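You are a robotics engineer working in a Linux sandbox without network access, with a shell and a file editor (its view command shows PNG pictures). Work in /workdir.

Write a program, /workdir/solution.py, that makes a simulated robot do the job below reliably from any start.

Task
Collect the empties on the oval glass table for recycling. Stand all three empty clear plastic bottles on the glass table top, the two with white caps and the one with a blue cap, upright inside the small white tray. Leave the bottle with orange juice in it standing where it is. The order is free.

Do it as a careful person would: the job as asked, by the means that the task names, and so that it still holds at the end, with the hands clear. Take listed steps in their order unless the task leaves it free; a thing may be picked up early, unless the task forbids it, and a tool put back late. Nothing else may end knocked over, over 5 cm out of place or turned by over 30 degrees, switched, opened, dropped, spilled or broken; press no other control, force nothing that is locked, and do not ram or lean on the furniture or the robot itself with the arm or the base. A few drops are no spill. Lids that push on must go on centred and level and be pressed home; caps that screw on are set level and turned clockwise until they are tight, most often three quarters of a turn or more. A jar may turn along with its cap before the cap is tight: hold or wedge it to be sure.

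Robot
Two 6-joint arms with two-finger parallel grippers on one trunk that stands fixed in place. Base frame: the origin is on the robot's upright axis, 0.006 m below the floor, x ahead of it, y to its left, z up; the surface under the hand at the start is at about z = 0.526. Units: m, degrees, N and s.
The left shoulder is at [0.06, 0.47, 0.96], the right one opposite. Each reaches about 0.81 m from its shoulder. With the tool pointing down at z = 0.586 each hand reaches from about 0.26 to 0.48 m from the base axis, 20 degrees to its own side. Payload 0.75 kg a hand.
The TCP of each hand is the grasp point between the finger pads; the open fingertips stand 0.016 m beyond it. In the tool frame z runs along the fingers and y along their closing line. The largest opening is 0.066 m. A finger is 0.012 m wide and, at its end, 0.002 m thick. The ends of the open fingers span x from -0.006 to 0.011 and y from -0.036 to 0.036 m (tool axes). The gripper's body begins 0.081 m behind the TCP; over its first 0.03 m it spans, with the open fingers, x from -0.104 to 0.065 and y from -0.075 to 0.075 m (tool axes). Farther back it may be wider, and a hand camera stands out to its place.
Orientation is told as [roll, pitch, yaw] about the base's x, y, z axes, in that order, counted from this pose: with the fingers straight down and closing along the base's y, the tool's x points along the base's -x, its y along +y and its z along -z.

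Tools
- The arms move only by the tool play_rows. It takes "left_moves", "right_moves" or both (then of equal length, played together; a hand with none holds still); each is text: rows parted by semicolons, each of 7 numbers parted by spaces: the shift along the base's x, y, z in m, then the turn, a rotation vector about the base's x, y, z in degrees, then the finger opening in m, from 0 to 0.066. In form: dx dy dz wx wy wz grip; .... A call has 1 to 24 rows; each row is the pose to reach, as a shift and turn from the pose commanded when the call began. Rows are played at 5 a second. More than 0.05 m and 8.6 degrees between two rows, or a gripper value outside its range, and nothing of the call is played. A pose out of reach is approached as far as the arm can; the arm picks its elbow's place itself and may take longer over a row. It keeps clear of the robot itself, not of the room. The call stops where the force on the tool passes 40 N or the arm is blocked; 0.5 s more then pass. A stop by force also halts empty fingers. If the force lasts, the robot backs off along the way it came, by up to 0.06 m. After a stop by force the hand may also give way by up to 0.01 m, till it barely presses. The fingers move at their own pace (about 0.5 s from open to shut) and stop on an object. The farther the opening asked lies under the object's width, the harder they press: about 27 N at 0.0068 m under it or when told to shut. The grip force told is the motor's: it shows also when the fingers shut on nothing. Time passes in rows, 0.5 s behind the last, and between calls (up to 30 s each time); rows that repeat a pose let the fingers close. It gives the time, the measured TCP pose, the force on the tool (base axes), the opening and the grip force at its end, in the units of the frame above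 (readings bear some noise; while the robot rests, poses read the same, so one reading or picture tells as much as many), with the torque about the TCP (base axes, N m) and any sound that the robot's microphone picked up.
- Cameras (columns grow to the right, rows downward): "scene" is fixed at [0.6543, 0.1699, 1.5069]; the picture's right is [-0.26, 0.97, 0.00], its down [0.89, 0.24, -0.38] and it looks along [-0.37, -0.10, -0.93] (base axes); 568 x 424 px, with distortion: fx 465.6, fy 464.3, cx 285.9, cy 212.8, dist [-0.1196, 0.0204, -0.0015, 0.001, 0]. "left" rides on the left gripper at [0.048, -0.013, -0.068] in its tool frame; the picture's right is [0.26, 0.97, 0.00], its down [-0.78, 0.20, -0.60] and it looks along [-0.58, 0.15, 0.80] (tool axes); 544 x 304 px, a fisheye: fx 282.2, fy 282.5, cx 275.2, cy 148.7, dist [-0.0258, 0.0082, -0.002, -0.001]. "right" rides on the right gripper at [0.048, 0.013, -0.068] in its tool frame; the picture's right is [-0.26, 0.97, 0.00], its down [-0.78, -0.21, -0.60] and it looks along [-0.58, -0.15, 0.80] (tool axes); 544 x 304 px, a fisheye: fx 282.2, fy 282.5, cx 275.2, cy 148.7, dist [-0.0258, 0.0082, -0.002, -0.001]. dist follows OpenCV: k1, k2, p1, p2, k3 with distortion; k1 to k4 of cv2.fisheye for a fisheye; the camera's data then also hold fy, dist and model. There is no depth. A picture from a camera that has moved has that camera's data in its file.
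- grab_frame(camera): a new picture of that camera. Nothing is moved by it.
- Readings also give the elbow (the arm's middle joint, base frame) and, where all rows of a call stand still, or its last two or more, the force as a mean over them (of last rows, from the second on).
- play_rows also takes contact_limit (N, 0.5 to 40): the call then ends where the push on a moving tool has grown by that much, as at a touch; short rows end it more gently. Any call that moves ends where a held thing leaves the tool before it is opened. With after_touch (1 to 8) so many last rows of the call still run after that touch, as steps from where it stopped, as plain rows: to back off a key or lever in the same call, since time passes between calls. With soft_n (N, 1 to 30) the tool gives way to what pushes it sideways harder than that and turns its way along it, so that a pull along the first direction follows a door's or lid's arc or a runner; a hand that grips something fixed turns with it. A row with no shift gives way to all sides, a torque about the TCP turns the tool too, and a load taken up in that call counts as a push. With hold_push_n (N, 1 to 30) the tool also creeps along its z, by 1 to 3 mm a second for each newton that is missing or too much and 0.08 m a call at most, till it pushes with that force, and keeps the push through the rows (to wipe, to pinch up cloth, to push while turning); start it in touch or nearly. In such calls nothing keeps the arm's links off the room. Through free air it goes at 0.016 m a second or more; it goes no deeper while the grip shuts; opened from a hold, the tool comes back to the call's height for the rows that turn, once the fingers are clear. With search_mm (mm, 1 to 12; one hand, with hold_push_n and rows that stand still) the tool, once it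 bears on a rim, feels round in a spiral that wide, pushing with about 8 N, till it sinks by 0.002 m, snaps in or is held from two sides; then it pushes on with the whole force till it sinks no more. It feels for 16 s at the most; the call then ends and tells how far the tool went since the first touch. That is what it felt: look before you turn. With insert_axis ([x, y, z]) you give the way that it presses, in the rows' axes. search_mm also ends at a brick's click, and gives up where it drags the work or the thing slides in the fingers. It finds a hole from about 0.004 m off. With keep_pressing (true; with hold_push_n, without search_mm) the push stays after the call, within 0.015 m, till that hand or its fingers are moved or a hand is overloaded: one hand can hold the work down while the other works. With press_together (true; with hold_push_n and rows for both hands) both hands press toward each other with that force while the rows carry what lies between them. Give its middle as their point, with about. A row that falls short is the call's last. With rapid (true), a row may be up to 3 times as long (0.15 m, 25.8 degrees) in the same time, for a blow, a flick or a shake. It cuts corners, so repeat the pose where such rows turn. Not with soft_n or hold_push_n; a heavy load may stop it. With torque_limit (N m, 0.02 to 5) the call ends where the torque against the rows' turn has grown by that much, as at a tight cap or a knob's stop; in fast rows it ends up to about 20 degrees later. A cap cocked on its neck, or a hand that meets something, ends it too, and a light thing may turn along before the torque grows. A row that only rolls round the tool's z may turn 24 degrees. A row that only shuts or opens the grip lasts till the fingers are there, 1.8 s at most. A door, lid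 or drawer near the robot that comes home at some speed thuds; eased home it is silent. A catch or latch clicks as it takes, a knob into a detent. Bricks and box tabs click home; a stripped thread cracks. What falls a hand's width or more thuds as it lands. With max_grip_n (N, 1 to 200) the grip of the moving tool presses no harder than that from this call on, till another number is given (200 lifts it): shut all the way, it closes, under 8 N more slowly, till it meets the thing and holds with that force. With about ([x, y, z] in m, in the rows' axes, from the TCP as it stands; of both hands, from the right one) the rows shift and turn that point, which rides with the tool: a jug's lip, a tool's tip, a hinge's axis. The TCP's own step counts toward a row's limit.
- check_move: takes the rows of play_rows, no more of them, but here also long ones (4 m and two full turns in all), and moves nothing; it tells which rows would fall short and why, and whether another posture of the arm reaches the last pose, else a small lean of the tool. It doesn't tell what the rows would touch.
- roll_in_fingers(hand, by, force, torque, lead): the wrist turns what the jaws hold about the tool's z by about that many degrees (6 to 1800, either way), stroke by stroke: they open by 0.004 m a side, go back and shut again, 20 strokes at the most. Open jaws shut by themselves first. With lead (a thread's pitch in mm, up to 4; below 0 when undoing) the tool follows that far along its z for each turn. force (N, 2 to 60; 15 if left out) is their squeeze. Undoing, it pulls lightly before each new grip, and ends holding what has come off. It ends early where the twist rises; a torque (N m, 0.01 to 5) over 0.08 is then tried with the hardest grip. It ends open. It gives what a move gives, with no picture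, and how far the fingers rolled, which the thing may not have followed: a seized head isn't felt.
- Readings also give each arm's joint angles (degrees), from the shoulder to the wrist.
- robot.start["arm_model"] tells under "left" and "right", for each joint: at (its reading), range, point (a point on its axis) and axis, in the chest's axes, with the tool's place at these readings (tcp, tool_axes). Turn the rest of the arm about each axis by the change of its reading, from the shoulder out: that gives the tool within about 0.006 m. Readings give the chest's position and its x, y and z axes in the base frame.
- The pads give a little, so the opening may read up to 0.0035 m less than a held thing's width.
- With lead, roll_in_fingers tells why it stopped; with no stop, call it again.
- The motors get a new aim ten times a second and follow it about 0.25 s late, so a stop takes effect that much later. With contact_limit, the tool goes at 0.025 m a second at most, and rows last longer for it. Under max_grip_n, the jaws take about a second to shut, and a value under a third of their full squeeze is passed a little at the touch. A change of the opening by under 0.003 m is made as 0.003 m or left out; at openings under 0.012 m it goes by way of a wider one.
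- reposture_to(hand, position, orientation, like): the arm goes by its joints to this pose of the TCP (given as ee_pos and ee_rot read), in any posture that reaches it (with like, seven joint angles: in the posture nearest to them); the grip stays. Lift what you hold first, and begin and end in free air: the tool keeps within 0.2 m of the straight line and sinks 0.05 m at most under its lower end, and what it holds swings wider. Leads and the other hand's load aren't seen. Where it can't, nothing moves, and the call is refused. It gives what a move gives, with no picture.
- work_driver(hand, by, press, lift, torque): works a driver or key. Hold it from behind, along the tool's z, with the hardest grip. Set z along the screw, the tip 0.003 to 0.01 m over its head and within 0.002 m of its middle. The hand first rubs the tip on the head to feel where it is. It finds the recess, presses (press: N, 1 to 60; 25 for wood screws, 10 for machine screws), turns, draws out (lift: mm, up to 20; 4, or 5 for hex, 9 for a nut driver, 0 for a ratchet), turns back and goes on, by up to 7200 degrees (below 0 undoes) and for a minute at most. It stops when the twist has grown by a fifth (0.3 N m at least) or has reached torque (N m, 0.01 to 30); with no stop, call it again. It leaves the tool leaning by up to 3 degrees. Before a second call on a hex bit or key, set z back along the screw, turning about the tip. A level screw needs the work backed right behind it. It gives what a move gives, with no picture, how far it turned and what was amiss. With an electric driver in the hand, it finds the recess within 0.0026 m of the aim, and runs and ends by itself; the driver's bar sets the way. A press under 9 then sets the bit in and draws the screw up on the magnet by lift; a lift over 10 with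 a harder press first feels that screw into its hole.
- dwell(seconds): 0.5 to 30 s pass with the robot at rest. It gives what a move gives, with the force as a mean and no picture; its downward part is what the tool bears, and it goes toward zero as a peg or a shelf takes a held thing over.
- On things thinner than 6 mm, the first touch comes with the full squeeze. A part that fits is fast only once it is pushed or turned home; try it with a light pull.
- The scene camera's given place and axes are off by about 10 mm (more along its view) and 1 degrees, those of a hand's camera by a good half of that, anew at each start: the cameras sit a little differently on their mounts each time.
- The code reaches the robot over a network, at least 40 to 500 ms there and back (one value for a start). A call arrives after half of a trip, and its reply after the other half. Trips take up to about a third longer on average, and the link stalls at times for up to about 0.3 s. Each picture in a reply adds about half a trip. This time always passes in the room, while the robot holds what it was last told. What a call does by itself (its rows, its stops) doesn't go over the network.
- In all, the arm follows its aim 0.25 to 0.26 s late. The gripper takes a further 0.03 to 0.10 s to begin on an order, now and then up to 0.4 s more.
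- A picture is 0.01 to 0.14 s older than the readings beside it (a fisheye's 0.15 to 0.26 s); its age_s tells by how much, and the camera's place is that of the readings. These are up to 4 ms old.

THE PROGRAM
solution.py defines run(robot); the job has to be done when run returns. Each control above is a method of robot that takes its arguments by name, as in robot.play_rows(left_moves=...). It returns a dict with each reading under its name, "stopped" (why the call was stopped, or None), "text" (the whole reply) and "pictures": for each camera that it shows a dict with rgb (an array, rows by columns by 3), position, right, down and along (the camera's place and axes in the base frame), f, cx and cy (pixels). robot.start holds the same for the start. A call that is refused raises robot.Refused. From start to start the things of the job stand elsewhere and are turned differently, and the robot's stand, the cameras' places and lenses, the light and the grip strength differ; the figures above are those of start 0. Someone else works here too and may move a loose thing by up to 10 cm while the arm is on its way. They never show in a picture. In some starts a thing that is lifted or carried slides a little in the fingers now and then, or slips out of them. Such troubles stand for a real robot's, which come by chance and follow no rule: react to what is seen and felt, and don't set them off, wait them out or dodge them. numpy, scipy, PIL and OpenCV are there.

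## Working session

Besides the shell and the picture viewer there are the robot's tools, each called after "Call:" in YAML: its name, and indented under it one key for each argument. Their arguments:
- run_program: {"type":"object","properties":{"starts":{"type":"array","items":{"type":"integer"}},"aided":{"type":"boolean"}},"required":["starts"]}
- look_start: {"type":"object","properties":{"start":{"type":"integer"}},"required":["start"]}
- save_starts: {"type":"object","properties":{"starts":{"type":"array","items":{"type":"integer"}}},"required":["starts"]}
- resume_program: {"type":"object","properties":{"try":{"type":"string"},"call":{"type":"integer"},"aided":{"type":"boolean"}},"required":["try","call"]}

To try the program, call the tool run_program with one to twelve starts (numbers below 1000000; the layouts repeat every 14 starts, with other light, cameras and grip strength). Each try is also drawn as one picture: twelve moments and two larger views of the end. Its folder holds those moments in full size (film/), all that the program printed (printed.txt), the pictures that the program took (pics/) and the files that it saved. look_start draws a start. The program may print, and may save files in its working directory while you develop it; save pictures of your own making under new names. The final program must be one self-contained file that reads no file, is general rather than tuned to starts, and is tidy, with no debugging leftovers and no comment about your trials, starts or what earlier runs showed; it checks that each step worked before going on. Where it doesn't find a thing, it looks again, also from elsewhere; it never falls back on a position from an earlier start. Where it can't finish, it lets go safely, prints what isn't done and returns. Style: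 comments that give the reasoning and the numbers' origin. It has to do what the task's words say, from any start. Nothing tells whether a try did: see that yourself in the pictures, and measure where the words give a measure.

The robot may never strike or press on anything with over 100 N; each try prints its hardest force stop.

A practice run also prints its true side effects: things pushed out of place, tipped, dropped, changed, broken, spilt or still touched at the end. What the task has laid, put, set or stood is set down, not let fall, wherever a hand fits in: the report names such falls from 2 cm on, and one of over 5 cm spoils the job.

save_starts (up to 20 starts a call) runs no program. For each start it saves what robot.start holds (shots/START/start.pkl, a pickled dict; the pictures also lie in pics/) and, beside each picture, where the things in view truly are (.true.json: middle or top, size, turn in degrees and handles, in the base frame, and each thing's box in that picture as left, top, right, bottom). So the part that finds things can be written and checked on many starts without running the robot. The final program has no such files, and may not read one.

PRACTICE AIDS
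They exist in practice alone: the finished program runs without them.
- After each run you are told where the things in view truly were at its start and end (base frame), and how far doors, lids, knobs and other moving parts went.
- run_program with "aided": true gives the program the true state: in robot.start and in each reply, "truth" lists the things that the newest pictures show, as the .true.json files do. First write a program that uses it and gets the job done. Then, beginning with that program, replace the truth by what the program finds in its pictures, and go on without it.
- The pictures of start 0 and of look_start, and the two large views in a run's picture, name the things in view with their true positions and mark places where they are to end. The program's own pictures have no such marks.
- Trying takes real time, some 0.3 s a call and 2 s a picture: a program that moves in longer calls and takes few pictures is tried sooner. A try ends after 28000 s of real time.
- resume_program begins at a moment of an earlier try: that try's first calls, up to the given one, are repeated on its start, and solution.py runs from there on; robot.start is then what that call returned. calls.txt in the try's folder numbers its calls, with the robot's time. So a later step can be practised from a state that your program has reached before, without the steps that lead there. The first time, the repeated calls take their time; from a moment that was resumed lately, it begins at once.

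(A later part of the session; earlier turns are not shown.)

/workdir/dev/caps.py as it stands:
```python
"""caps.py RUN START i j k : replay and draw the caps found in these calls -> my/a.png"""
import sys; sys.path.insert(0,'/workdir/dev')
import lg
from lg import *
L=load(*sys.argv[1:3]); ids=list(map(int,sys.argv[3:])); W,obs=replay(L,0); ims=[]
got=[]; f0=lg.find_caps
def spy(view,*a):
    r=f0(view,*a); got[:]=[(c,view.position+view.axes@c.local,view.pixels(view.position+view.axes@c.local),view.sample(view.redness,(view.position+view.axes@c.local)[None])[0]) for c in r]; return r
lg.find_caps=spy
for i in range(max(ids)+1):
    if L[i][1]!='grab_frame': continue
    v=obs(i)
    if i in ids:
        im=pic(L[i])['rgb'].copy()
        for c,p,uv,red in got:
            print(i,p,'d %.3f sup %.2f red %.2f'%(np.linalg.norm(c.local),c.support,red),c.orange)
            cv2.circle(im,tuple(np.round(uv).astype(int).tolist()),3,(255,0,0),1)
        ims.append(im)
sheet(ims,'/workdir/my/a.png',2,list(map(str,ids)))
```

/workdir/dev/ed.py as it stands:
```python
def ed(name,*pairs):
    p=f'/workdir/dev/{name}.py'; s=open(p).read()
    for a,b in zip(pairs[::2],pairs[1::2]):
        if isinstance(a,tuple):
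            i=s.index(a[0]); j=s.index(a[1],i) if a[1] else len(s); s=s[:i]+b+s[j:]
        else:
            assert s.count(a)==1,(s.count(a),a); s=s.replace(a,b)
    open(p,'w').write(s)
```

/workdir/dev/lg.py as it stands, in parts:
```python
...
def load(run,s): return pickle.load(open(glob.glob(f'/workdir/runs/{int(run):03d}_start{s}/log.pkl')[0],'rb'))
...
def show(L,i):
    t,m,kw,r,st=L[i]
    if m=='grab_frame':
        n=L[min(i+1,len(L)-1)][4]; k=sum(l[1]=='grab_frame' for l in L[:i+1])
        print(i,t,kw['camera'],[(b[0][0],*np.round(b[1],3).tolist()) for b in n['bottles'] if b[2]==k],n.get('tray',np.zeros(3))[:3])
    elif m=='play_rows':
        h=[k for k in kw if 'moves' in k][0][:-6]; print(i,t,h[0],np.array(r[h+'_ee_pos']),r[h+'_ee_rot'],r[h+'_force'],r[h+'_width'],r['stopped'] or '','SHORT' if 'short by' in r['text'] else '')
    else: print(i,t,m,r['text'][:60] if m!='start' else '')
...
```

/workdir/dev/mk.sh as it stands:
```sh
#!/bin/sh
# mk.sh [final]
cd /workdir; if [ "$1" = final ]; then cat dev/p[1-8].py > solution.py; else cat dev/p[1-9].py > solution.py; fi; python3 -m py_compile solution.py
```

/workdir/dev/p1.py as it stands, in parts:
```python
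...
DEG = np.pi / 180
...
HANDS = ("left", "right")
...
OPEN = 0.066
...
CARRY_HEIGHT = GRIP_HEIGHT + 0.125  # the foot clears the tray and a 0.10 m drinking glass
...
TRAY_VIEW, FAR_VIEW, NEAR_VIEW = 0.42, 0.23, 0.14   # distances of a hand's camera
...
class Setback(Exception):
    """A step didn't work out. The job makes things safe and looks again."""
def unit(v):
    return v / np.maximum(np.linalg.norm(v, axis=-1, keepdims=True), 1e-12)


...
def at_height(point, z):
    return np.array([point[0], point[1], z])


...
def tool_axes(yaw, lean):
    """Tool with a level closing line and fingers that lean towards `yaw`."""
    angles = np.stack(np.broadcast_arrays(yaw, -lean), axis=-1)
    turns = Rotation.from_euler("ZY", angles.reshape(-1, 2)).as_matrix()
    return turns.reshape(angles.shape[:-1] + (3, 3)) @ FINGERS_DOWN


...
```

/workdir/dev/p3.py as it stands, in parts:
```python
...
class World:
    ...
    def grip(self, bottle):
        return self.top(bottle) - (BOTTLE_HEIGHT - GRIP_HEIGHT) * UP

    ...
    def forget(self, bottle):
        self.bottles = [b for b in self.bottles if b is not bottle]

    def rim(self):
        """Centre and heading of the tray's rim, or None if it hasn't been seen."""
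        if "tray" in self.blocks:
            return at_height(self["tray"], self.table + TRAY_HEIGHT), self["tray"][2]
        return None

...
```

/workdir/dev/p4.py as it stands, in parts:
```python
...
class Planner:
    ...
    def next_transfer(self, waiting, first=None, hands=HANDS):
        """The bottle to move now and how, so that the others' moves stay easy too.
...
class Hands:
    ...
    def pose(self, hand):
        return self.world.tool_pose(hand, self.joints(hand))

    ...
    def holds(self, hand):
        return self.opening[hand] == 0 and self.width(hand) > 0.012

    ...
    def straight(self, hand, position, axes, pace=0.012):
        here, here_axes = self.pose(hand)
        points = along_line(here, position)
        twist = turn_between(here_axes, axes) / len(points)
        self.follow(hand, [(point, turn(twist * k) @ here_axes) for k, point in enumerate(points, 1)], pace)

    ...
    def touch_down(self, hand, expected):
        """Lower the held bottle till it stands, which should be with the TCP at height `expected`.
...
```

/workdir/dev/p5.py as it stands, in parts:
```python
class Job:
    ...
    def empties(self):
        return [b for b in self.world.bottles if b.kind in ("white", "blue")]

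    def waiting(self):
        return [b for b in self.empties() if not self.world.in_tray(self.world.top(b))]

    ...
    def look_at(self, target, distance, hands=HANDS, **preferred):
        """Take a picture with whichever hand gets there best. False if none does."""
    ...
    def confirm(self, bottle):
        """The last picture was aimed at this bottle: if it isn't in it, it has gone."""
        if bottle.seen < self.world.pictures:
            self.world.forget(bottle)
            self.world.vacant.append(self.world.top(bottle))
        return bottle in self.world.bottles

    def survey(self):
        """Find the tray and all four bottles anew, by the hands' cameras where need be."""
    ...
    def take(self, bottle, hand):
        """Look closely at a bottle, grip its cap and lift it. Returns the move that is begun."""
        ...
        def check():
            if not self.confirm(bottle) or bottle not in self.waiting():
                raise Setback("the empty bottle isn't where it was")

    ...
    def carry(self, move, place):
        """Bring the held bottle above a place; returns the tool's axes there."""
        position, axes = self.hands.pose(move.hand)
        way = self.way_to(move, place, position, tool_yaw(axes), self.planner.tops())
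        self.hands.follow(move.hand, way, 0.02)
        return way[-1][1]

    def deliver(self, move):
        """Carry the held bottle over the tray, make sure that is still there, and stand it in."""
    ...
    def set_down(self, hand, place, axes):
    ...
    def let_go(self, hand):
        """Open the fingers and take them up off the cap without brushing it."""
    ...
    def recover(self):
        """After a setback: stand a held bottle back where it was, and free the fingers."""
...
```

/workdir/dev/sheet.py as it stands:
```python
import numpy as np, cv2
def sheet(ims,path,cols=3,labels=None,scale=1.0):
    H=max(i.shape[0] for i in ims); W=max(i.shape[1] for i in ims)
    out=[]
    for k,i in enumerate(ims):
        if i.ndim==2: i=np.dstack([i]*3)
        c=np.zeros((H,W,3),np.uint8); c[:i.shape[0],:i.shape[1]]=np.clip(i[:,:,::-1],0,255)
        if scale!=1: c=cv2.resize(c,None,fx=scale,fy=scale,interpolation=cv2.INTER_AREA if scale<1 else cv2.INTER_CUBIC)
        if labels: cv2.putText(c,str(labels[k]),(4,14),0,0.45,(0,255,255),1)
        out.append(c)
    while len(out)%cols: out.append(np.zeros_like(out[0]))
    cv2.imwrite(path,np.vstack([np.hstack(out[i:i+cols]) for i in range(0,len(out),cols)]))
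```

Call:
run_program:
  starts: [20001,31457,48213,55502,61119,73340,88871,90213,123458,234571,345690,456797]
  aided: true

```text
start 20001: the program ran to its end; ended at 200 s after 115 calls; force stops 0; side effects: none; picture: runs/013_start20001/film.png
truly, at the start (base frame, m): empty water bottle middle [0.555, -0.516, 0.62], turned 90.0 degrees; white tray middle [0.597, -0.168, 0.553], turned 58.0 degrees; empty water bottle middle [0.348, -0.407, 0.62], turned -24.0 degrees; empty water bottle middle [0.355, -0.088, 0.62], turned -65.0 degrees; bottle cap middle [0.355, -0.088, 0.723], turned -65.0 degrees; bottle cap middle [0.348, -0.407, 0.723], turned -24.0 degrees; bottle cap middle [0.314, -0.2, 0.723], turned -163.0 degrees; bottle cap middle [0.555, -0.516, 0.723], turned 90.0 degrees; juice bottle middle [0.314, -0.2, 0.62], turned -163.0 degrees
truly, at the end (base frame, m): empty water bottle middle [0.586, -0.103, 0.625], turned 145.0 degrees; white tray middle [0.597, -0.168, 0.553], turned 58.0 degrees; empty water bottle middle [0.533, -0.187, 0.625], turned -6.0 degrees; empty water bottle middle [0.607, -0.234, 0.625], turned -94.0 degrees
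All three empties stand in the tray.

start 31457: the program ran to its end; ended at 195 s after 121 calls; force stops 0; side effects: none; picture: runs/013_start31457/film.png
truly, at the start (base frame, m): empty water bottle middle [0.357, -0.179, 0.619], turned -48.0 degrees; white tray middle [0.537, -0.052, 0.552], turned 0.0 degrees; empty water bottle middle [0.309, 0.005, 0.619], turned 18.0 degrees; empty water bottle middle [0.408, 0.22, 0.619], turned -71.0 degrees; bottle cap middle [0.408, 0.22, 0.722], turned -71.0 degrees; bottle cap middle [0.357, -0.179, 0.722], turned -48.0 degrees; bottle cap middle [0.298, 0.16, 0.722], turned 156.0 degrees; bottle cap middle [0.309, 0.005, 0.722], turned 18.0 degrees; juice bottle middle [0.298, 0.16, 0.619], turned 156.0 degrees; used glass middle [0.566, -0.247, 0.562], turned -174.0 degrees
truly, at the end (base frame, m): empty water bottle middle [0.487, -0.093, 0.624], turned -52.0 degrees; white tray middle [0.537, -0.052, 0.552], turned 0.0 degrees; empty water bottle middle [0.588, -0.097, 0.624], turned 20.0 degrees; empty water bottle middle [0.483, -0.01, 0.624], turned -24.0 degrees; bottle cap middle [0.483, -0.01, 0.727], turned -24.0 degrees; bottle cap middle [0.487, -0.093, 0.727], turned -52.0 degrees; bottle cap middle [0.298, 0.16, 0.722], turned 156.0 degrees; bottle cap middle [0.588, -0.097, 0.727], turned 20.0 degrees; juice bottle middle [0.298, 0.16, 0.619], turned 156.0 degrees
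All three empties stand in the tray.

start 48213: the program ran to its end; ended at 179 s after 114 calls; force stops 0; side effects: none; picture: runs/013_start48213/film.png
truly, at the start (base frame, m): empty water bottle middle [0.549, -0.641, 0.622], turned -43.0 degrees; white tray middle [0.605, -0.274, 0.556], turned 43.0 degrees; empty water bottle middle [0.375, -0.46, 0.622], turned 14.0 degrees; empty water bottle middle [0.38, -0.152, 0.622], turned -86.0 degrees; bottle cap middle [0.38, -0.152, 0.725], turned -86.0 degrees; bottle cap middle [0.339, -0.29, 0.725], turned -168.0 degrees; juice bottle middle [0.339, -0.29, 0.622], turned -168.0 degrees; bottle cap middle [0.375, -0.46, 0.725], turned 14.0 degrees; bottle cap middle [0.549, -0.641, 0.725], turned -43.0 degrees
truly, at the end (base frame, m): empty water bottle middle [0.591, -0.341, 0.627], turned -9.0 degrees; white tray middle [0.605, -0.274, 0.556], turned 43.0 degrees; empty water bottle middle [0.53, -0.278, 0.627], turned 34.0 degrees; empty water bottle middle [0.611, -0.21, 0.627], turned -106.0 degrees
All three empties stand in the tray.

start 55502: the program ran to its end; ended at 192 s after 122 calls; force stops 0; side effects: none; picture: runs/013_start55502/film.png
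truly, at the start (base frame, m): empty water bottle middle [0.407, -0.166, 0.636], turned -14.0 degrees; white tray middle [0.536, 0.068, 0.569], turned -142.0 degrees; empty water bottle middle [0.321, -0.064, 0.636], turned 2.0 degrees; empty water bottle middle [0.384, 0.157, 0.636], turned 62.0 degrees; bottle cap middle [0.407, -0.166, 0.739], turned -14.0 degrees; bottle cap middle [0.321, -0.064, 0.739], turned 2.0 degrees; bottle cap middle [0.384, 0.157, 0.739], turned 62.0 degrees; bottle cap middle [0.286, 0.094, 0.739], turned -172.0 degrees; juice bottle middle [0.286, 0.094, 0.636], turned -172.0 degrees; used glass middle [0.673, -0.034, 0.58], turned -142.0 degrees
truly, at the end (base frame, m): empty water bottle middle [0.525, 0.001, 0.641], turned 35.0 degrees; white tray middle [0.536, 0.068, 0.569], turned -142.0 degrees; empty water bottle middle [0.548, 0.131, 0.641], turned 32.0 degrees; empty water bottle middle [0.469, 0.073, 0.641], turned 61.0 degrees
All three empties stand in the tray.

start 61119: the program ran to its end; ended at 179 s after 124 calls; force stops 0; side effects: none; picture: runs/013_start61119/film.png
truly, at the start (base frame, m): empty water bottle middle [0.555, -0.516, 0.62], turned 90.0 degrees; white tray middle [0.597, -0.168, 0.553], turned 58.0 degrees; empty water bottle middle [0.348, -0.407, 0.62], turned -24.0 degrees; empty water bottle middle [0.355, -0.088, 0.62], turned -65.0 degrees; bottle cap middle [0.355, -0.088, 0.723], turned -65.0 degrees; bottle cap middle [0.348, -0.407, 0.723], turned -24.0 degrees; bottle cap middle [0.314, -0.2, 0.723], turned -163.0 degrees; juice bottle middle [0.314, -0.2, 0.62], turned -163.0 degrees; bottle cap middle [0.555, -0.516, 0.723], turned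 90.0 degrees
truly, at the end (base frame, m): empty water bottle middle [0.588, -0.105, 0.625], turned 144.0 degrees; white tray middle [0.597, -0.168, 0.553], turned 58.0 degrees; empty water bottle middle [0.534, -0.186, 0.625], turned -6.0 degrees; empty water bottle middle [0.61, -0.232, 0.625], turned -94.0 degrees
All three empties stand in the tray.

start 73340: the program ran to its end; ended at 213 s after 142 calls; force stops 0; side effects: none; picture: runs/013_start73340/film.png
truly, at the start (base frame, m): empty water bottle middle [0.289, -0.254, 0.624], turned 50.0 degrees; white tray middle [0.518, -0.104, 0.557], turned -4.0 degrees; empty water bottle middle [0.315, -0.039, 0.624], turned 86.0 degrees; empty water bottle middle [0.373, 0.058, 0.624], turned -177.0 degrees; bottle cap middle [0.289, -0.254, 0.727], turned 50.0 degrees; bottle cap middle [0.284, 0.075, 0.727], turned 156.0 degrees; bottle cap middle [0.373, 0.058, 0.727], turned -177.0 degrees; bottle cap middle [0.315, -0.039, 0.727], turned 86.0 degrees; juice bottle middle [0.284, 0.075, 0.624], turned 156.0 degrees; used glass middle [0.553, -0.344, 0.567], turned -174.0 degrees
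truly, at the end (base frame, m): empty water bottle middle [0.466, -0.145, 0.629], turned 48.0 degrees; white tray middle [0.518, -0.104, 0.557], turned -4.0 degrees; empty water bottle middle [0.472, -0.057, 0.629], turned 71.0 degrees; empty water bottle middle [0.564, -0.151, 0.629], turned 156.0 degrees
Looking again: stopped in row 7 (right hand): the held thing left the tool; the commanded pose is now the measured one
All three empties stand in the tray.

start 88871: the program ran to its end; ended at 199 s after 120 calls; force stops 0; side effects: none; picture: runs/013_start88871/film.png
truly, at the start (base frame, m): empty water bottle middle [0.357, -0.179, 0.619], turned -48.0 degrees; white tray middle [0.537, -0.052, 0.552], turned 0.0 degrees; empty water bottle middle [0.309, 0.005, 0.619], turned 18.0 degrees; empty water bottle middle [0.408, 0.22, 0.619], turned -71.0 degrees; bottle cap middle [0.408, 0.22, 0.722], turned -71.0 degrees; bottle cap middle [0.357, -0.179, 0.722], turned -48.0 degrees; bottle cap middle [0.298, 0.16, 0.722], turned 156.0 degrees; bottle cap middle [0.309, 0.005, 0.722], turned 18.0 degrees; juice bottle middle [0.298, 0.16, 0.619], turned 156.0 degrees; used glass middle [0.566, -0.247, 0.562], turned -174.0 degrees
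truly, at the end (base frame, m): empty water bottle middle [0.483, -0.1, 0.624], turned -53.0 degrees; white tray middle [0.537, -0.052, 0.552], turned 0.0 degrees; empty water bottle middle [0.586, -0.093, 0.624], turned 22.0 degrees; empty water bottle middle [0.486, -0.008, 0.624], turned -26.0 degrees
All three empties stand in the tray.

start 90213: the program ran to its end; ended at 183 s after 116 calls; force stops 0; side effects: none; picture: runs/013_start90213/film.png
truly, at the start (base frame, m): empty water bottle middle [0.549, -0.641, 0.622], turned -43.0 degrees; white tray middle [0.605, -0.274, 0.556], turned 43.0 degrees; empty water bottle middle [0.375, -0.46, 0.622], turned 14.0 degrees; empty water bottle middle [0.38, -0.152, 0.622], turned -86.0 degrees; bottle cap middle [0.38, -0.152, 0.725], turned -86.0 degrees; bottle cap middle [0.339, -0.29, 0.725], turned -168.0 degrees; juice bottle middle [0.339, -0.29, 0.622], turned -168.0 degrees; bottle cap middle [0.375, -0.46, 0.725], turned 14.0 degrees; bottle cap middle [0.549, -0.641, 0.725], turned -43.0 degrees
truly, at the end (base frame, m): empty water bottle middle [0.603, -0.338, 0.627], turned -11.0 degrees; white tray middle [0.605, -0.274, 0.556], turned 43.0 degrees; empty water bottle middle [0.538, -0.277, 0.627], turned 35.0 degrees; empty water bottle middle [0.612, -0.208, 0.627], turned -106.0 degrees
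All three empties stand in the tray.

start 123458: the program ran to its end; ended at 246 s after 137 calls; force stops 0; side effects: none; picture: runs/013_start123458/film.png
truly, at the start (base frame, m): empty water bottle middle [0.407, -0.166, 0.636], turned -14.0 degrees; white tray middle [0.536, 0.068, 0.569], turned -142.0 degrees; empty water bottle middle [0.321, -0.064, 0.636], turned 2.0 degrees; empty water bottle middle [0.384, 0.157, 0.636], turned 62.0 degrees; bottle cap middle [0.384, 0.157, 0.739], turned 62.0 degrees; bottle cap middle [0.407, -0.166, 0.739], turned -14.0 degrees; bottle cap middle [0.286, 0.094, 0.739], turned -172.0 degrees; bottle cap middle [0.321, -0.064, 0.739], turned 2.0 degrees; juice bottle middle [0.286, 0.094, 0.636], turned -172.0 degrees; used glass middle [0.673, -0.034, 0.58], turned -142.0 degrees
truly, at the end (base frame, m): empty water bottle middle [0.524, 0.0, 0.641], turned 50.0 degrees; white tray middle [0.536, 0.068, 0.569], turned -142.0 degrees; empty water bottle middle [0.552, 0.129, 0.641], turned 32.0 degrees; empty water bottle middle [0.474, 0.069, 0.641], turned 62.0 degrees
Looking again: the empty bottle isn't where it was
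All three empties stand in the tray.

start 234571: the program ran to its end; ended at 237 s after 149 calls; force stops 0; side effects: none; picture: runs/013_start234571/film.png
truly, at the start (base frame, m): empty water bottle middle [0.498, -0.591, 0.632], turned 34.0 degrees; white tray middle [0.637, -0.385, 0.566], turned -43.0 degrees; empty water bottle middle [0.424, -0.505, 0.632], turned 150.0 degrees; empty water bottle middle [0.456, -0.204, 0.632], turned 165.0 degrees; bottle cap middle [0.456, -0.204, 0.735], turned 165.0 degrees; bottle cap middle [0.349, -0.343, 0.735], turned -166.0 degrees; juice bottle middle [0.349, -0.343, 0.632], turned -166.0 degrees; bottle cap middle [0.498, -0.591, 0.735], turned 34.0 degrees; bottle cap middle [0.424, -0.505, 0.735], turned 150.0 degrees
truly, at the end (base frame, m): empty water bottle middle [0.626, -0.321, 0.637], turned 63.0 degrees; white tray middle [0.637, -0.385, 0.566], turned -43.0 degrees; empty water bottle middle [0.632, -0.454, 0.637], turned 158.0 degrees; empty water bottle middle [0.565, -0.385, 0.637], turned 141.0 degrees; bottle cap middle [0.632, -0.454, 0.74], turned 158.0 degrees; crumpled tissue middle [0.824, -0.912, 0.537]; used glass middle [0.868, -0.503, 0.576], turned -136.0 degrees; bottle cap middle [0.565, -0.385, 0.74], turned 141.0 degrees; pack of surface wipes middle [0.972, -0.861, 0.552], turned -121.0 degrees; bottle cap middle [0.626, -0.321, 0.74], turned 63.0 degrees
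Looking again: the place for the bottle is out of reach
All three empties stand in the tray.

start 345690: the program ran to its end; ended at 218 s after 113 calls; force stops 0; side effects: none; picture: runs/013_start345690/film.png
truly, at the start (base frame, m): empty water bottle middle [0.287, 0.438, 0.626], turned -104.0 degrees; white tray middle [0.273, 0.091, 0.56], turned 98.0 degrees; empty water bottle middle [0.4, 0.268, 0.626], turned 166.0 degrees; empty water bottle middle [0.443, -0.094, 0.626], turned 125.0 degrees; bottle cap middle [0.287, 0.438, 0.729], turned -104.0 degrees; bottle cap middle [0.447, 0.006, 0.729], turned -24.0 degrees; bottle cap middle [0.443, -0.094, 0.729], turned 125.0 degrees; bottle cap middle [0.4, 0.268, 0.729], turned 166.0 degrees; juice bottle middle [0.447, 0.006, 0.626], turned -24.0 degrees; used glass middle [0.181, 0.393, 0.57], turned 6.0 degrees; crumpled tissue middle [0.469, 0.686, 0.531]; pack of surface wipes middle [0.322, 0.738, 0.546], turned 21.0 degrees
truly, at the end (base frame, m): empty water bottle middle [0.229, 0.036, 0.631], turned -136.0 degrees; white tray middle [0.273, 0.091, 0.56], turned 98.0 degrees; empty water bottle middle [0.304, 0.151, 0.631], turned 146.0 degrees; empty water bottle middle [0.323, 0.049, 0.631], turned 141.0 degrees
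All three empties stand in the tray.

start 456797: the program ran to its end; ended at 179 s after 112 calls; force stops 0; side effects: none; picture: runs/013_start456797/film.png
truly, at the start (base frame, m): empty water bottle middle [0.352, 0.153, 0.628], turned 178.0 degrees; white tray middle [0.307, -0.046, 0.562], turned -2.0 degrees; empty water bottle middle [0.473, -0.075, 0.628], turned 166.0 degrees; empty water bottle middle [0.348, -0.218, 0.628], turned 88.0 degrees; bottle cap middle [0.481, -0.227, 0.731], turned -32.0 degrees; bottle cap middle [0.352, 0.153, 0.731], turned 178.0 degrees; bottle cap middle [0.348, -0.218, 0.731], turned 88.0 degrees; bottle cap middle [0.473, -0.075, 0.731], turned 166.0 degrees; juice bottle middle [0.481, -0.227, 0.628], turned -32.0 degrees; used glass middle [0.274, 0.291, 0.572], turned -2.0 degrees
truly, at the end (base frame, m): empty water bottle middle [0.357, 0.001, 0.633], turned 167.0 degrees; white tray middle [0.307, -0.046, 0.562], turned -2.0 degrees; empty water bottle middle [0.358, -0.086, 0.633], turned 176.0 degrees; empty water bottle middle [0.258, -0.001, 0.633], turned 83.0 degrees
All three empties stand in the tray.
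```

```bash
cd /workdir; python3 dev/rep.py 13; cat > dev/moves.py <<'E'
"""moves.py RUN START: true motions of things that are not in the hand, and of held things against the TCP (aided runs)"""
import sys; sys.path.insert(0,'/workdir/dev')
from lg import *
L=load(*sys.argv[1:3]); a,b=(map(int,sys.argv[3:5]) if len(sys.argv)>3 else (0,len(L)))
for i in range(a,b):
    t,m,kw,r,st=L[i]
    T=[x for x in r.get('truth') or [] if 'bottle' in x['name'] and 'cap' not in x['name'] or 'tray' in x['name']]
    show(L,i); print('      ',' '.join('%s%s t%d'%(x['name'][0],np.array(x['centre']),x.get('tilt',0)) for x in T))
E
python3 dev/lg.py 13 73340 | grep -n -B3 -A8 "left the tool" | cut -c1-200; python3 dev/lg.py 13 123458 | grep look | grep -v travel | cut -c1-170 | head -40
```

```text
20001: | r20 w31.5 t0 > dz-3 F10 t0 [48. 43.] | r10 w31.5 t0 > dz3 F9 t1 [50. 44.] | r0 w30.4 t1 > dz1 F11 t0 [50. 44.]
31457: | r25 w30.6 t0 > dz1 F10 t1 [51. 44.] | r5 w30.6 t0 > dz1 F10 t0 [49. 40.] | l20 w30.9 t0 > dz1 F10 t1 [53. 41.]
48213: | r0 w33.8 t1 > dz0 F10 t2 [54. 44.] | r15 w33.1 t1 > dz0 F11 t1 [50. 40.] | r1 w32.4 t1 > dz0 F11 t2 [56. 45.]
55502: | l10 w31.9 t0 > dz-1 F10 t1 [49. 42.] | r25 w30.9 t0 > dz-1 F10 t1 [49. 46.] | l0 w29.8 t0 > dz1 F12 t0 [50. 45.]
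61119: | r20 w30.3 t0 > dz-2 F10 t0 [48. 42.] | r10 w31.3 t1 > dz3 F11 t1 [46. 47.] | r0 w30.6 t0 > dz0 F12 t0 [48. 44.]
73340: | r16 w30.6 t0 > dz1 F10 t1 [51. 43.] | r0 w30.6 t1 > dz1 F9 t0 [49. 45.] | r5 w31.3 t0 [STOP 94 take/straight] | r5 w31.5 t0 > dz-1 F9 t0 [48. 44.]
88871: | r25 w31.5 t1 > dz10 F15 t2 [53. 39.] | r6 w30.7 t0 > dz2 F9 t1 [53. 47.] | l25 w30.7 t0 > dz1 F10 t1 [49. 44.]
90213: | r1 w30.4 t0 > dz-0 F11 t0 [50. 44.] | r15 w31.7 t0 > dz-1 F9 t1 [49. 43.] | r0 w30.4 t0 > dz1 F8 t1 [47. 44.]
123458: | l10 w31.3 t0 > dz-0 F9 t0 [51. 39.] | l1 w29.6 t0 > dz2 F9 t0 [49. 40.] | r30 w31.6 t0 > dz0 F10 t1 [49. 45.]
234571: | r6 w30.2 t1 > dz1 F9 t2 [46. 51.] | r5 w30.7 t0 > dz-2 F10 t1 [50. 41.] | r1 w30.0 t1 > dz-4 F9 t1 [257.   1.] | r0 w30.0 t0 > dz1 F8 t1 [52. 48.]
345690: | l4 w33.5 t1 > dz1 F11 t2 [48. 46.] | l0 w33.5 t2 > dz-1 F12 t2 [55. 43.] | r5 w31.0 t0 > dz-1 F8 t0 [50. 44.]
456797: | r1 w29.8 t0 > dz0 F9 t0 [50. 43.] | r6 w31.3 t0 > dz13 F14 t1 [52. 40.] | l1 w30.4 t0 > dz2 F11 t1 [49. 48.]
92-91 take/settle/straight r [ 0.316 -0.038  0.725] [0.9, -5.7, 60.2] [1.5, 0.4, 4.2] 0.066  
93-92 take/look right [('w', 0.318, -0.039)] [ 0.522 -0.105  1.494]
94-93 take/set_fingers r [ 0.315 -0.039  0.724] [1.0, -5.3, 60.2] [2.0, 2.7, 4.2] 0.0313  
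95:94 take/straight r [ 0.315 -0.034  0.785] [0.9, -5.6, 60.7] [2.8, 5.1, 0.8] 0.0 stopped in row 7 (right hand): the held thing left the tool; the commanded pose is now the measured one 
96-95 recover/let_go/set_fingers r [ 0.315 -0.034  0.785] [0.9, -5.6, 60.8] [2.9, 6.5, 1.7] 0.066  
97-96 recover/let_go/look right [('w', 0.322, -0.037), ('w', 0.568, -0.153), ('b', 0.469, -0.146)] [ 0.522 -0.105  1.494]
98-97 recover/let_go/straight r [ 0.316 -0.031  0.795] [1.1, -5.9, 60.9] [-1.0, 0.0, -8.9] 0.066  
99-98 survey/park/travel r [ 0.279 -0.71   0.994] [1.2, -1.8, -46.3] [10.7, -9.5, 0.2] 0.066  
100-99 survey/park/travel r [ 0.213 -0.729  1.004] [1.2, -1.1, -57.7] [7.4, -9.5, -0.7] 0.066  
101-100 survey/look scene [('b', 0.469, -0.146), ('w', 0.568, -0.152), ('j', 0.288, 0.075), ('w', 0.322, -0.037)] [ 0.522 -0.105  1.494]
102-101 take/look_at/travel r [ 0.435 -0.124  0.917] [2.4, 10.7, 41.3] [-17.8, -16.3, -2.7] 0.066  
103-102 take/look_at/travel r [ 0.435 -0.124  0.917] [2.4, 10.7, 41.3] [-18.0, -16.6, -3.6] 0.066  
3 survey/look scene [('j', 0.268, 0.113), ('b', 0.391, -0.149), ('w', 0.366, 0.177), ('w', 0.305, -0.047)] [0.517 0.089 0.673]
6 take/look_at/look left [('w', 0.31, -0.056)] [0.529 0.072 0.631]
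8 take/look_at/look left [('b', 0.404, -0.166), ('w', 0.318, -0.063)] [0.534 0.068 0.661]
10 take/look_at/look left [('b', 0.404, -0.165), ('w', 0.318, -0.063)] [0.534 0.068 0.662]
14 take/look left [('b', 0.404, -0.166), ('w', 0.319, -0.063)] [0.534 0.069 0.662]
17 deliver/look scene [] [0.535 0.07  0.666]
19 deliver/look scene [('w', 0.383, 0.16), ('b', 0.406, -0.165), ('j', 0.285, 0.096)] [0.535 0.07  0.666]
20 deliver/look left [] [0.536 0.069 0.665]
38 deliver/set_down/let_go/look left [('w', 0.551, 0.13)] [0.535 0.069 0.666]
42 survey/look scene [('w', 0.551, 0.13), ('b', 0.406, -0.165), ('w', 0.383, 0.16), ('j', 0.285, 0.096)] [0.535 0.069 0.666]
45 take/look_at/look left [('w', 0.551, 0.131)] [0.535 0.069 0.666]
47 take/look_at/look left [('w', 0.383, 0.159), ('w', 0.552, 0.131), ('j', 0.285, 0.096)] [0.535 0.069 0.666]
49 take/look_at/look left [('w', 0.552, 0.131), ('j', 0.285, 0.096)] [0.535 0.069 0.666]
51 survey/look scene [('w', 0.552, 0.131), ('b', 0.406, -0.165), ('j', 0.285, 0.096)] [0.535 0.069 0.666]
54 survey/look_at/look left [('w', 0.552, 0.131)] [0.535 0.069 0.666]
56 survey/look_at/look left [('w', 0.552, 0.131)] [0.535 0.069 0.666]
58 survey/look_at/look left [('w', 0.383, 0.159), ('b', 0.406, -0.165), ('w', 0.552, 0.131), ('j', 0.285, 0.096)] [0.535 0.069 0.666]
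60 take/look_at/look left [('w', 0.552, 0.131)] [0.535 0.069 0.666]
62 take/look_at/look left [('w', 0.383, 0.159), ('w', 0.552, 0.131), ('j', 0.285, 0.096)] [0.535 0.069 0.666]
64 take/look_at/look left [('w', 0.383, 0.159), ('w', 0.552, 0.131), ('j', 0.285, 0.096)] [0.535 0.069 0.666]
69 take/look left [('w', 0.383, 0.159)] [0.535 0.069 0.666]
72 deliver/look scene [('j', 0.285, 0.096), ('b', 0.406, -0.165), ('w', 0.552, 0.131)] [0.535 0.069 0.666]
74 deliver/look scene [('b', 0.406, -0.165), ('j', 0.285, 0.096)] [0.535 0.069 0.666]
75 deliver/look left [('b', 0.406, -0.165)] [0.535 0.069 0.666]
95 deliver/set_down/let_go/look left [('w', 0.473, 0.07)] [0.535 0.069 0.666]
99 survey/look scene [('w', 0.473, 0.071), ('w', 0.552, 0.13), ('b', 0.406, -0.166), ('j', 0.285, 0.096)] [0.535 0.069 0.666]
102 take/look_at/look right [('w', 0.56, 0.122), ('w', 0.479, 0.066)] [0.543 0.06  0.618]
104 take/look_at/look right [('b', 0.406, -0.166), ('w', 0.475, 0.068), ('w', 0.554, 0.127)] [0.539 0.065 0.657]
106 take/look_at/look right [('b', 0.406, -0.166)] [0.538 0.065 0.653]
110 take/look right [('b', 0.406, -0.166)] [0.539 0.065 0.65 ]
113 deliver/look scene [('w', 0.473, 0.07), ('w', 0.551, 0.13), ('j', 0.285, 0.096)] [0.535 0.068 0.663]
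115 deliver/look scene [('w', 0.473, 0.07), ('j', 0.285, 0.096), ('w', 0.551, 0.13)] [0.535 0.068 0.663]
116 deliver/look right [] [0.535 0.068 0.663]
133 deliver/set_down/let_go/look right [('b', 0.524, 0.001)] [0.535 0.069 0.664]
137 survey/look scene [] [0.535 0.069 0.664]
```

```bash
cd /workdir && python3 dev/lg.py 13 234571 78 96 | cut -c1-190; python3 dev/caps.py 13 123458 6 49 64 102
```

```text
78 take/look_at/travel r [ 0.553 -0.364  0.922] [-2.9, 9.6, 8.4] [-22.2, -5.4, -4.3] 0.0655  
79 take/look_at/look right [('w', 0.631, -0.456), ('b', 0.626, -0.323)] [ 0.636 -0.387  0.823]
80 take/look_at/travel r [ 0.43  -0.207  0.89 ] [-2.1, 9.1, 35.0] [16.5, 11.3, -2.0] 0.0655  
81 take/look_at/look right [('w', 0.631, -0.456), ('w', 0.455, -0.205)] [ 0.635 -0.387  0.823]
82 take/look_at/travel r [ 0.439 -0.204  0.796] [-2.1, -1.0, 36.5] [2.3, 2.7, 4.7] 0.0655  
83 take/look_at/look right [('w', 0.455, -0.205)] [ 0.635 -0.387  0.822]
84 take/check_reach check_move every row is in reach
85 take/straight r [ 0.453 -0.201  0.771] [-2.1, -0.9, 36.5] [-11.4, -6.7, 5.3] 0.0655  
86 take/settle/straight r [ 0.457 -0.198  0.734] [-2.0, -1.6, 36.7] [-12.1, -7.7, 5.8] 0.0655  
87 take/look right [('w', 0.455, -0.205)] [ 0.635 -0.387  0.822]
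88 take/set_fingers r [ 0.459 -0.198  0.734] [-2.2, -2.3, 36.5] [3.9, 3.2, 2.0] 0.03  
89 take/straight r [ 0.46  -0.198  0.855] [-2.4, -1.2, 35.8] [-0.2, -1.2, -8.7] 0.03  
90 deliver/look scene [('w', 0.531, -0.353), ('b', 0.625, -0.323), ('w', 0.631, -0.456)] [ 0.635 -0.387  0.823]
91 recover/straight r [ 0.46  -0.198  0.856] [-2.3, -1.1, 35.7] [0.7, 0.6, -7.9] 0.03  
92 recover/carry r [ 0.458 -0.2    0.857] [-2.4, -0.8, 36.1] [16.4, 10.9, -4.7] 0.03  
93 recover/set_down/settle/straight r [ 0.455 -0.201  0.771] [-2.2, -0.5, 36.3] [3.3, 1.6, 4.6] 0.03  
94 recover/set_down/settle/straight r [ 0.456 -0.2    0.771] [-2.2, -1.0, 36.3] [-4.8, -1.5, -3.9] 0.03  
95 recover/set_down/settle/straight r [ 0.459 -0.196  0.774] [-1.9, -1.7, 36.1] [-2.3, -1.2, -7.7] 0.03  
6 [ 0.325 -0.067  0.737] d 0.334 sup 1.00 red 0.03 0.012464058
49 [0.554 0.128 0.747] d 0.273 sup 1.00 red 0.08 0.007931335
49 [0.286 0.095 0.743] d 0.164 sup 0.98 red 0.23 0.55793506
64 [0.286 0.095 0.743] d 0.162 sup 1.00 red 0.23 0.5597302
64 [0.556 0.128 0.746] d 0.274 sup 1.00 red 0.03 0.007859606
64 [0.383 0.158 0.744] d 0.144 sup 0.71 red 0.02 0.04769601
102 [0.483 0.072 0.748] d 0.269 sup 1.00 red 0.05 0.03756983
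102 [0.557 0.128 0.756] d 0.332 sup 0.94 red 0.05 0.043144107
```

View /workdir/my/a.png

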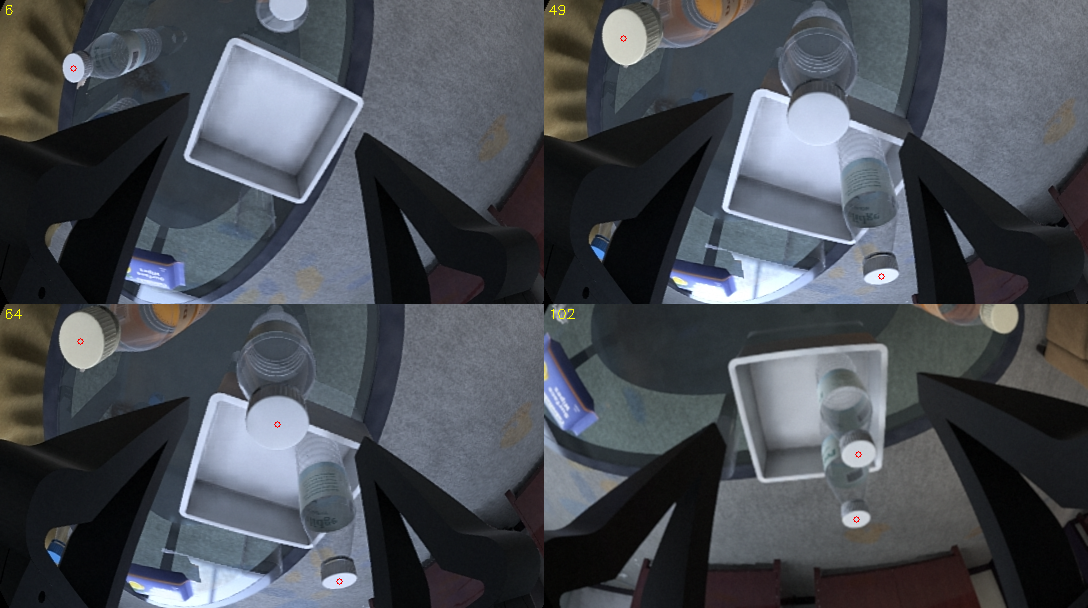

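```bash
cd /workdir && python3 dev/caps.py 13 234571 90 && cp my/a.png my/b.png && python3 dev/caps.py 12 69 57 && python3 - <<'E'
import cv2,numpy as np
a,b=cv2.imread('/workdir/my/a.png')[:,:568],cv2.imread('/workdir/my/b.png')[:,:568]
cv2.imwrite('/workdir/my/a.png',np.hstack([b,a]))
E
```

```text
90 [ 0.646 -0.318  0.717] d 1.048 sup 1.00 red -0.90 0.043773927
90 [ 0.648 -0.456  0.721] d 1.034 sup 0.98 red 0.06 0.072338484
90 [ 0.53  -0.354  0.737] d 0.958 sup 0.83 red -0.30 0.08517019
90 [ 0.995 -0.83   0.598] d 1.406 sup 0.81 red -0.19 -0.106821656
57 [ 0.594 -0.096  0.723] d 0.928 sup 1.00 red 0.02 0.00448001
57 [ 0.359 -0.181  0.717] d 0.837 sup 1.00 red -0.94 -0.059253056
57 [0.297 0.16  0.728] d 0.817 sup 0.96 red 0.28 0.73475814
57 [0.463 0.259 0.752] d 0.882 sup 0.75 red 0.05 0.07701083
```

View /workdir/my/a.png

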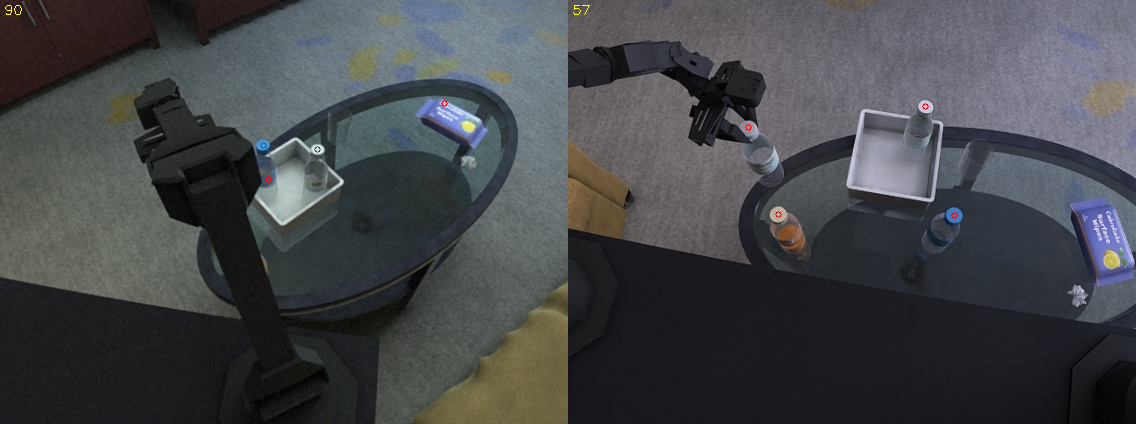

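```bash
cd /workdir && python3 - <<'E'
import sys; sys.path.insert(0,'dev')
from ed import ed
ed('p2','''        self.steep = unit(view.position - centre)[2] > np.cos(50 * DEG)
''','''        self.steep = unit(view.position - centre)[2] > np.cos(50 * DEG)
        # Enough to believe in a new bottle; hues between blue and white are labels.
        self.sure = self.steep and support > 0.75 and not -0.55 < self.redness < -0.15
''','''(np.abs(step).max(axis=1) > 0.06)''','''(np.abs(step).max(axis=1) > (0.025 if close else 0.06))''',
'''    oval = np.zeros(2)
''','''    oval = np.zeros(2)
    # Close up, a known cap may lie in the hand's shadow or before the white tray.
    close = known and np.linalg.norm(centre - view.position) < 0.16
''','''    # Close up, the cap lies in the hand's shadow.
    shaded = known and np.linalg.norm(sight) < 0.16
    if circular and hued and (shaded or''','''    if circular and hued and (close or''','support > 0.68 and','support > (0.58 if close else 0.68) and')
ed('p3','cap.steep and cap.support > 0.75 and not taken','cap.sure and not taken')
ed('p5',('    def confirm(self','    def survey('),'''    def confirm(self, bottle, distance, hands=HANDS, **preferred):
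        """Look for a bottle where it was. If it isn't seen, look again from
        straight above, where only its own body lies behind the cap."""
        world = self.world
        top, since = world.top(bottle), world.pictures
        self.look_at(top, distance, hands, **preferred)
        if bottle.seen <= since:
            self.look_at(top, 0.2, hands, lean=-30 * DEG)
        if bottle.seen <= since < world.pictures:
            world.forget(bottle)
            world.vacant.append(top)

''','''        for bottle in list(world.bottles):
            if bottle.seen < since or bottle.kind == "unknown":
                self.look_at(world.top(bottle), FAR_VIEW)
                self.confirm(bottle)
''','''        for bottle in list(world.bottles):
            if bottle.seen < since or bottle.kind == "unknown" or len(self.empties()) > 3:
                self.confirm(bottle, FAR_VIEW)
''',('''        def check():''','''        grip = world.grip(bottle)
'''),'''        def check(distance, **preferred):
            self.confirm(bottle, distance, [hand], **preferred)
            if bottle not in self.waiting():
                raise Setback("the empty bottle isn't where it was")

        # The rim shows how this hand is tilted, and the cap where it truly is.
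        self.look_at(world.rim()[0], TRAY_VIEW, [hand])
        check(FAR_VIEW)
        _, move = planner.next_transfer(self.waiting(), bottle, [hand])
        if move is None:
            raise Setback("the bottle is out of reach")
        axes = tool_axes(move.yaw, move.lean)
        check(NEAR_VIEW, yaw=move.yaw, lean=min(move.lean, 0))
''',('    def recover(self',None),'''    def put_back(self, hand):
        """Stand the held bottle where it was taken from or, with no way there, right below."""
        hands, (_, place, move) = self.hands, self.held
        position, axes = hands.pose(hand)
        try:
            hands.straight(hand, at_height(position, self.world.table + CARRY_HEIGHT), axes)
            self.set_down(hand, place, self.carry(move, place))
        except Setback:
            if hands.holds(hand):
                hands.touch_down(hand, place[2])
            self.let_go(hand)

    def free_hands(self):
        """After a setback a hand may still hold a bottle, or stand beside a cap."""
        for hand in HANDS:
            if self.hands.holds(hand):
                self.put_back(hand)
            elif self.hands.opening[hand] < OPEN or self.hands.pose(hand)[0][2] < self.world.table + 0.25:
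                self.let_go(hand)


def run(robot):
    job, standing, idle = Job(robot), 0, 0
    # Three bottles and the last look take four rounds; the rest are for setbacks.
    for rounds_left in reversed(range(14)):
        try:
            job.free_hands()
            job.survey()
            standing = len(job.empties()) - len(job.waiting())
            bottle, move = job.planner.next_transfer(job.waiting())
            idle = 0 if bottle else idle + 1
            if standing >= 3 or idle == 2 or not rounds_left:
                break
            if bottle:
                job.deliver(job.take(bottle, move.hand))
        except (Setback, robot.Refused) as setback:
            print(f"Looking again: {setback}")
    print("All three empties stand in the tray." if standing >= 3 else
          f"Not done: only {standing} of the three empties were seen standing in the tray.")
''')
E
sh dev/mk.sh && python3 dev/caps.py 13 123458 49 64 | cut -c1-80
```

```text
49 [0.554 0.128 0.747] d 0.273 sup 1.00 red 0.08 0.007931335
49 [0.286 0.095 0.743] d 0.164 sup 0.98 red 0.23 0.55793506
49 [0.384 0.158 0.744] d 0.145 sup 0.92 red 0.02 0.04084734
64 [0.556 0.128 0.746] d 0.275 sup 0.98 red 0.03 0.008129108
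64 [0.286 0.095 0.743] d 0.162 sup 0.98 red 0.23 0.561303
64 [0.384 0.158 0.743] d 0.146 sup 0.83 red 0.02 0.045546036
```

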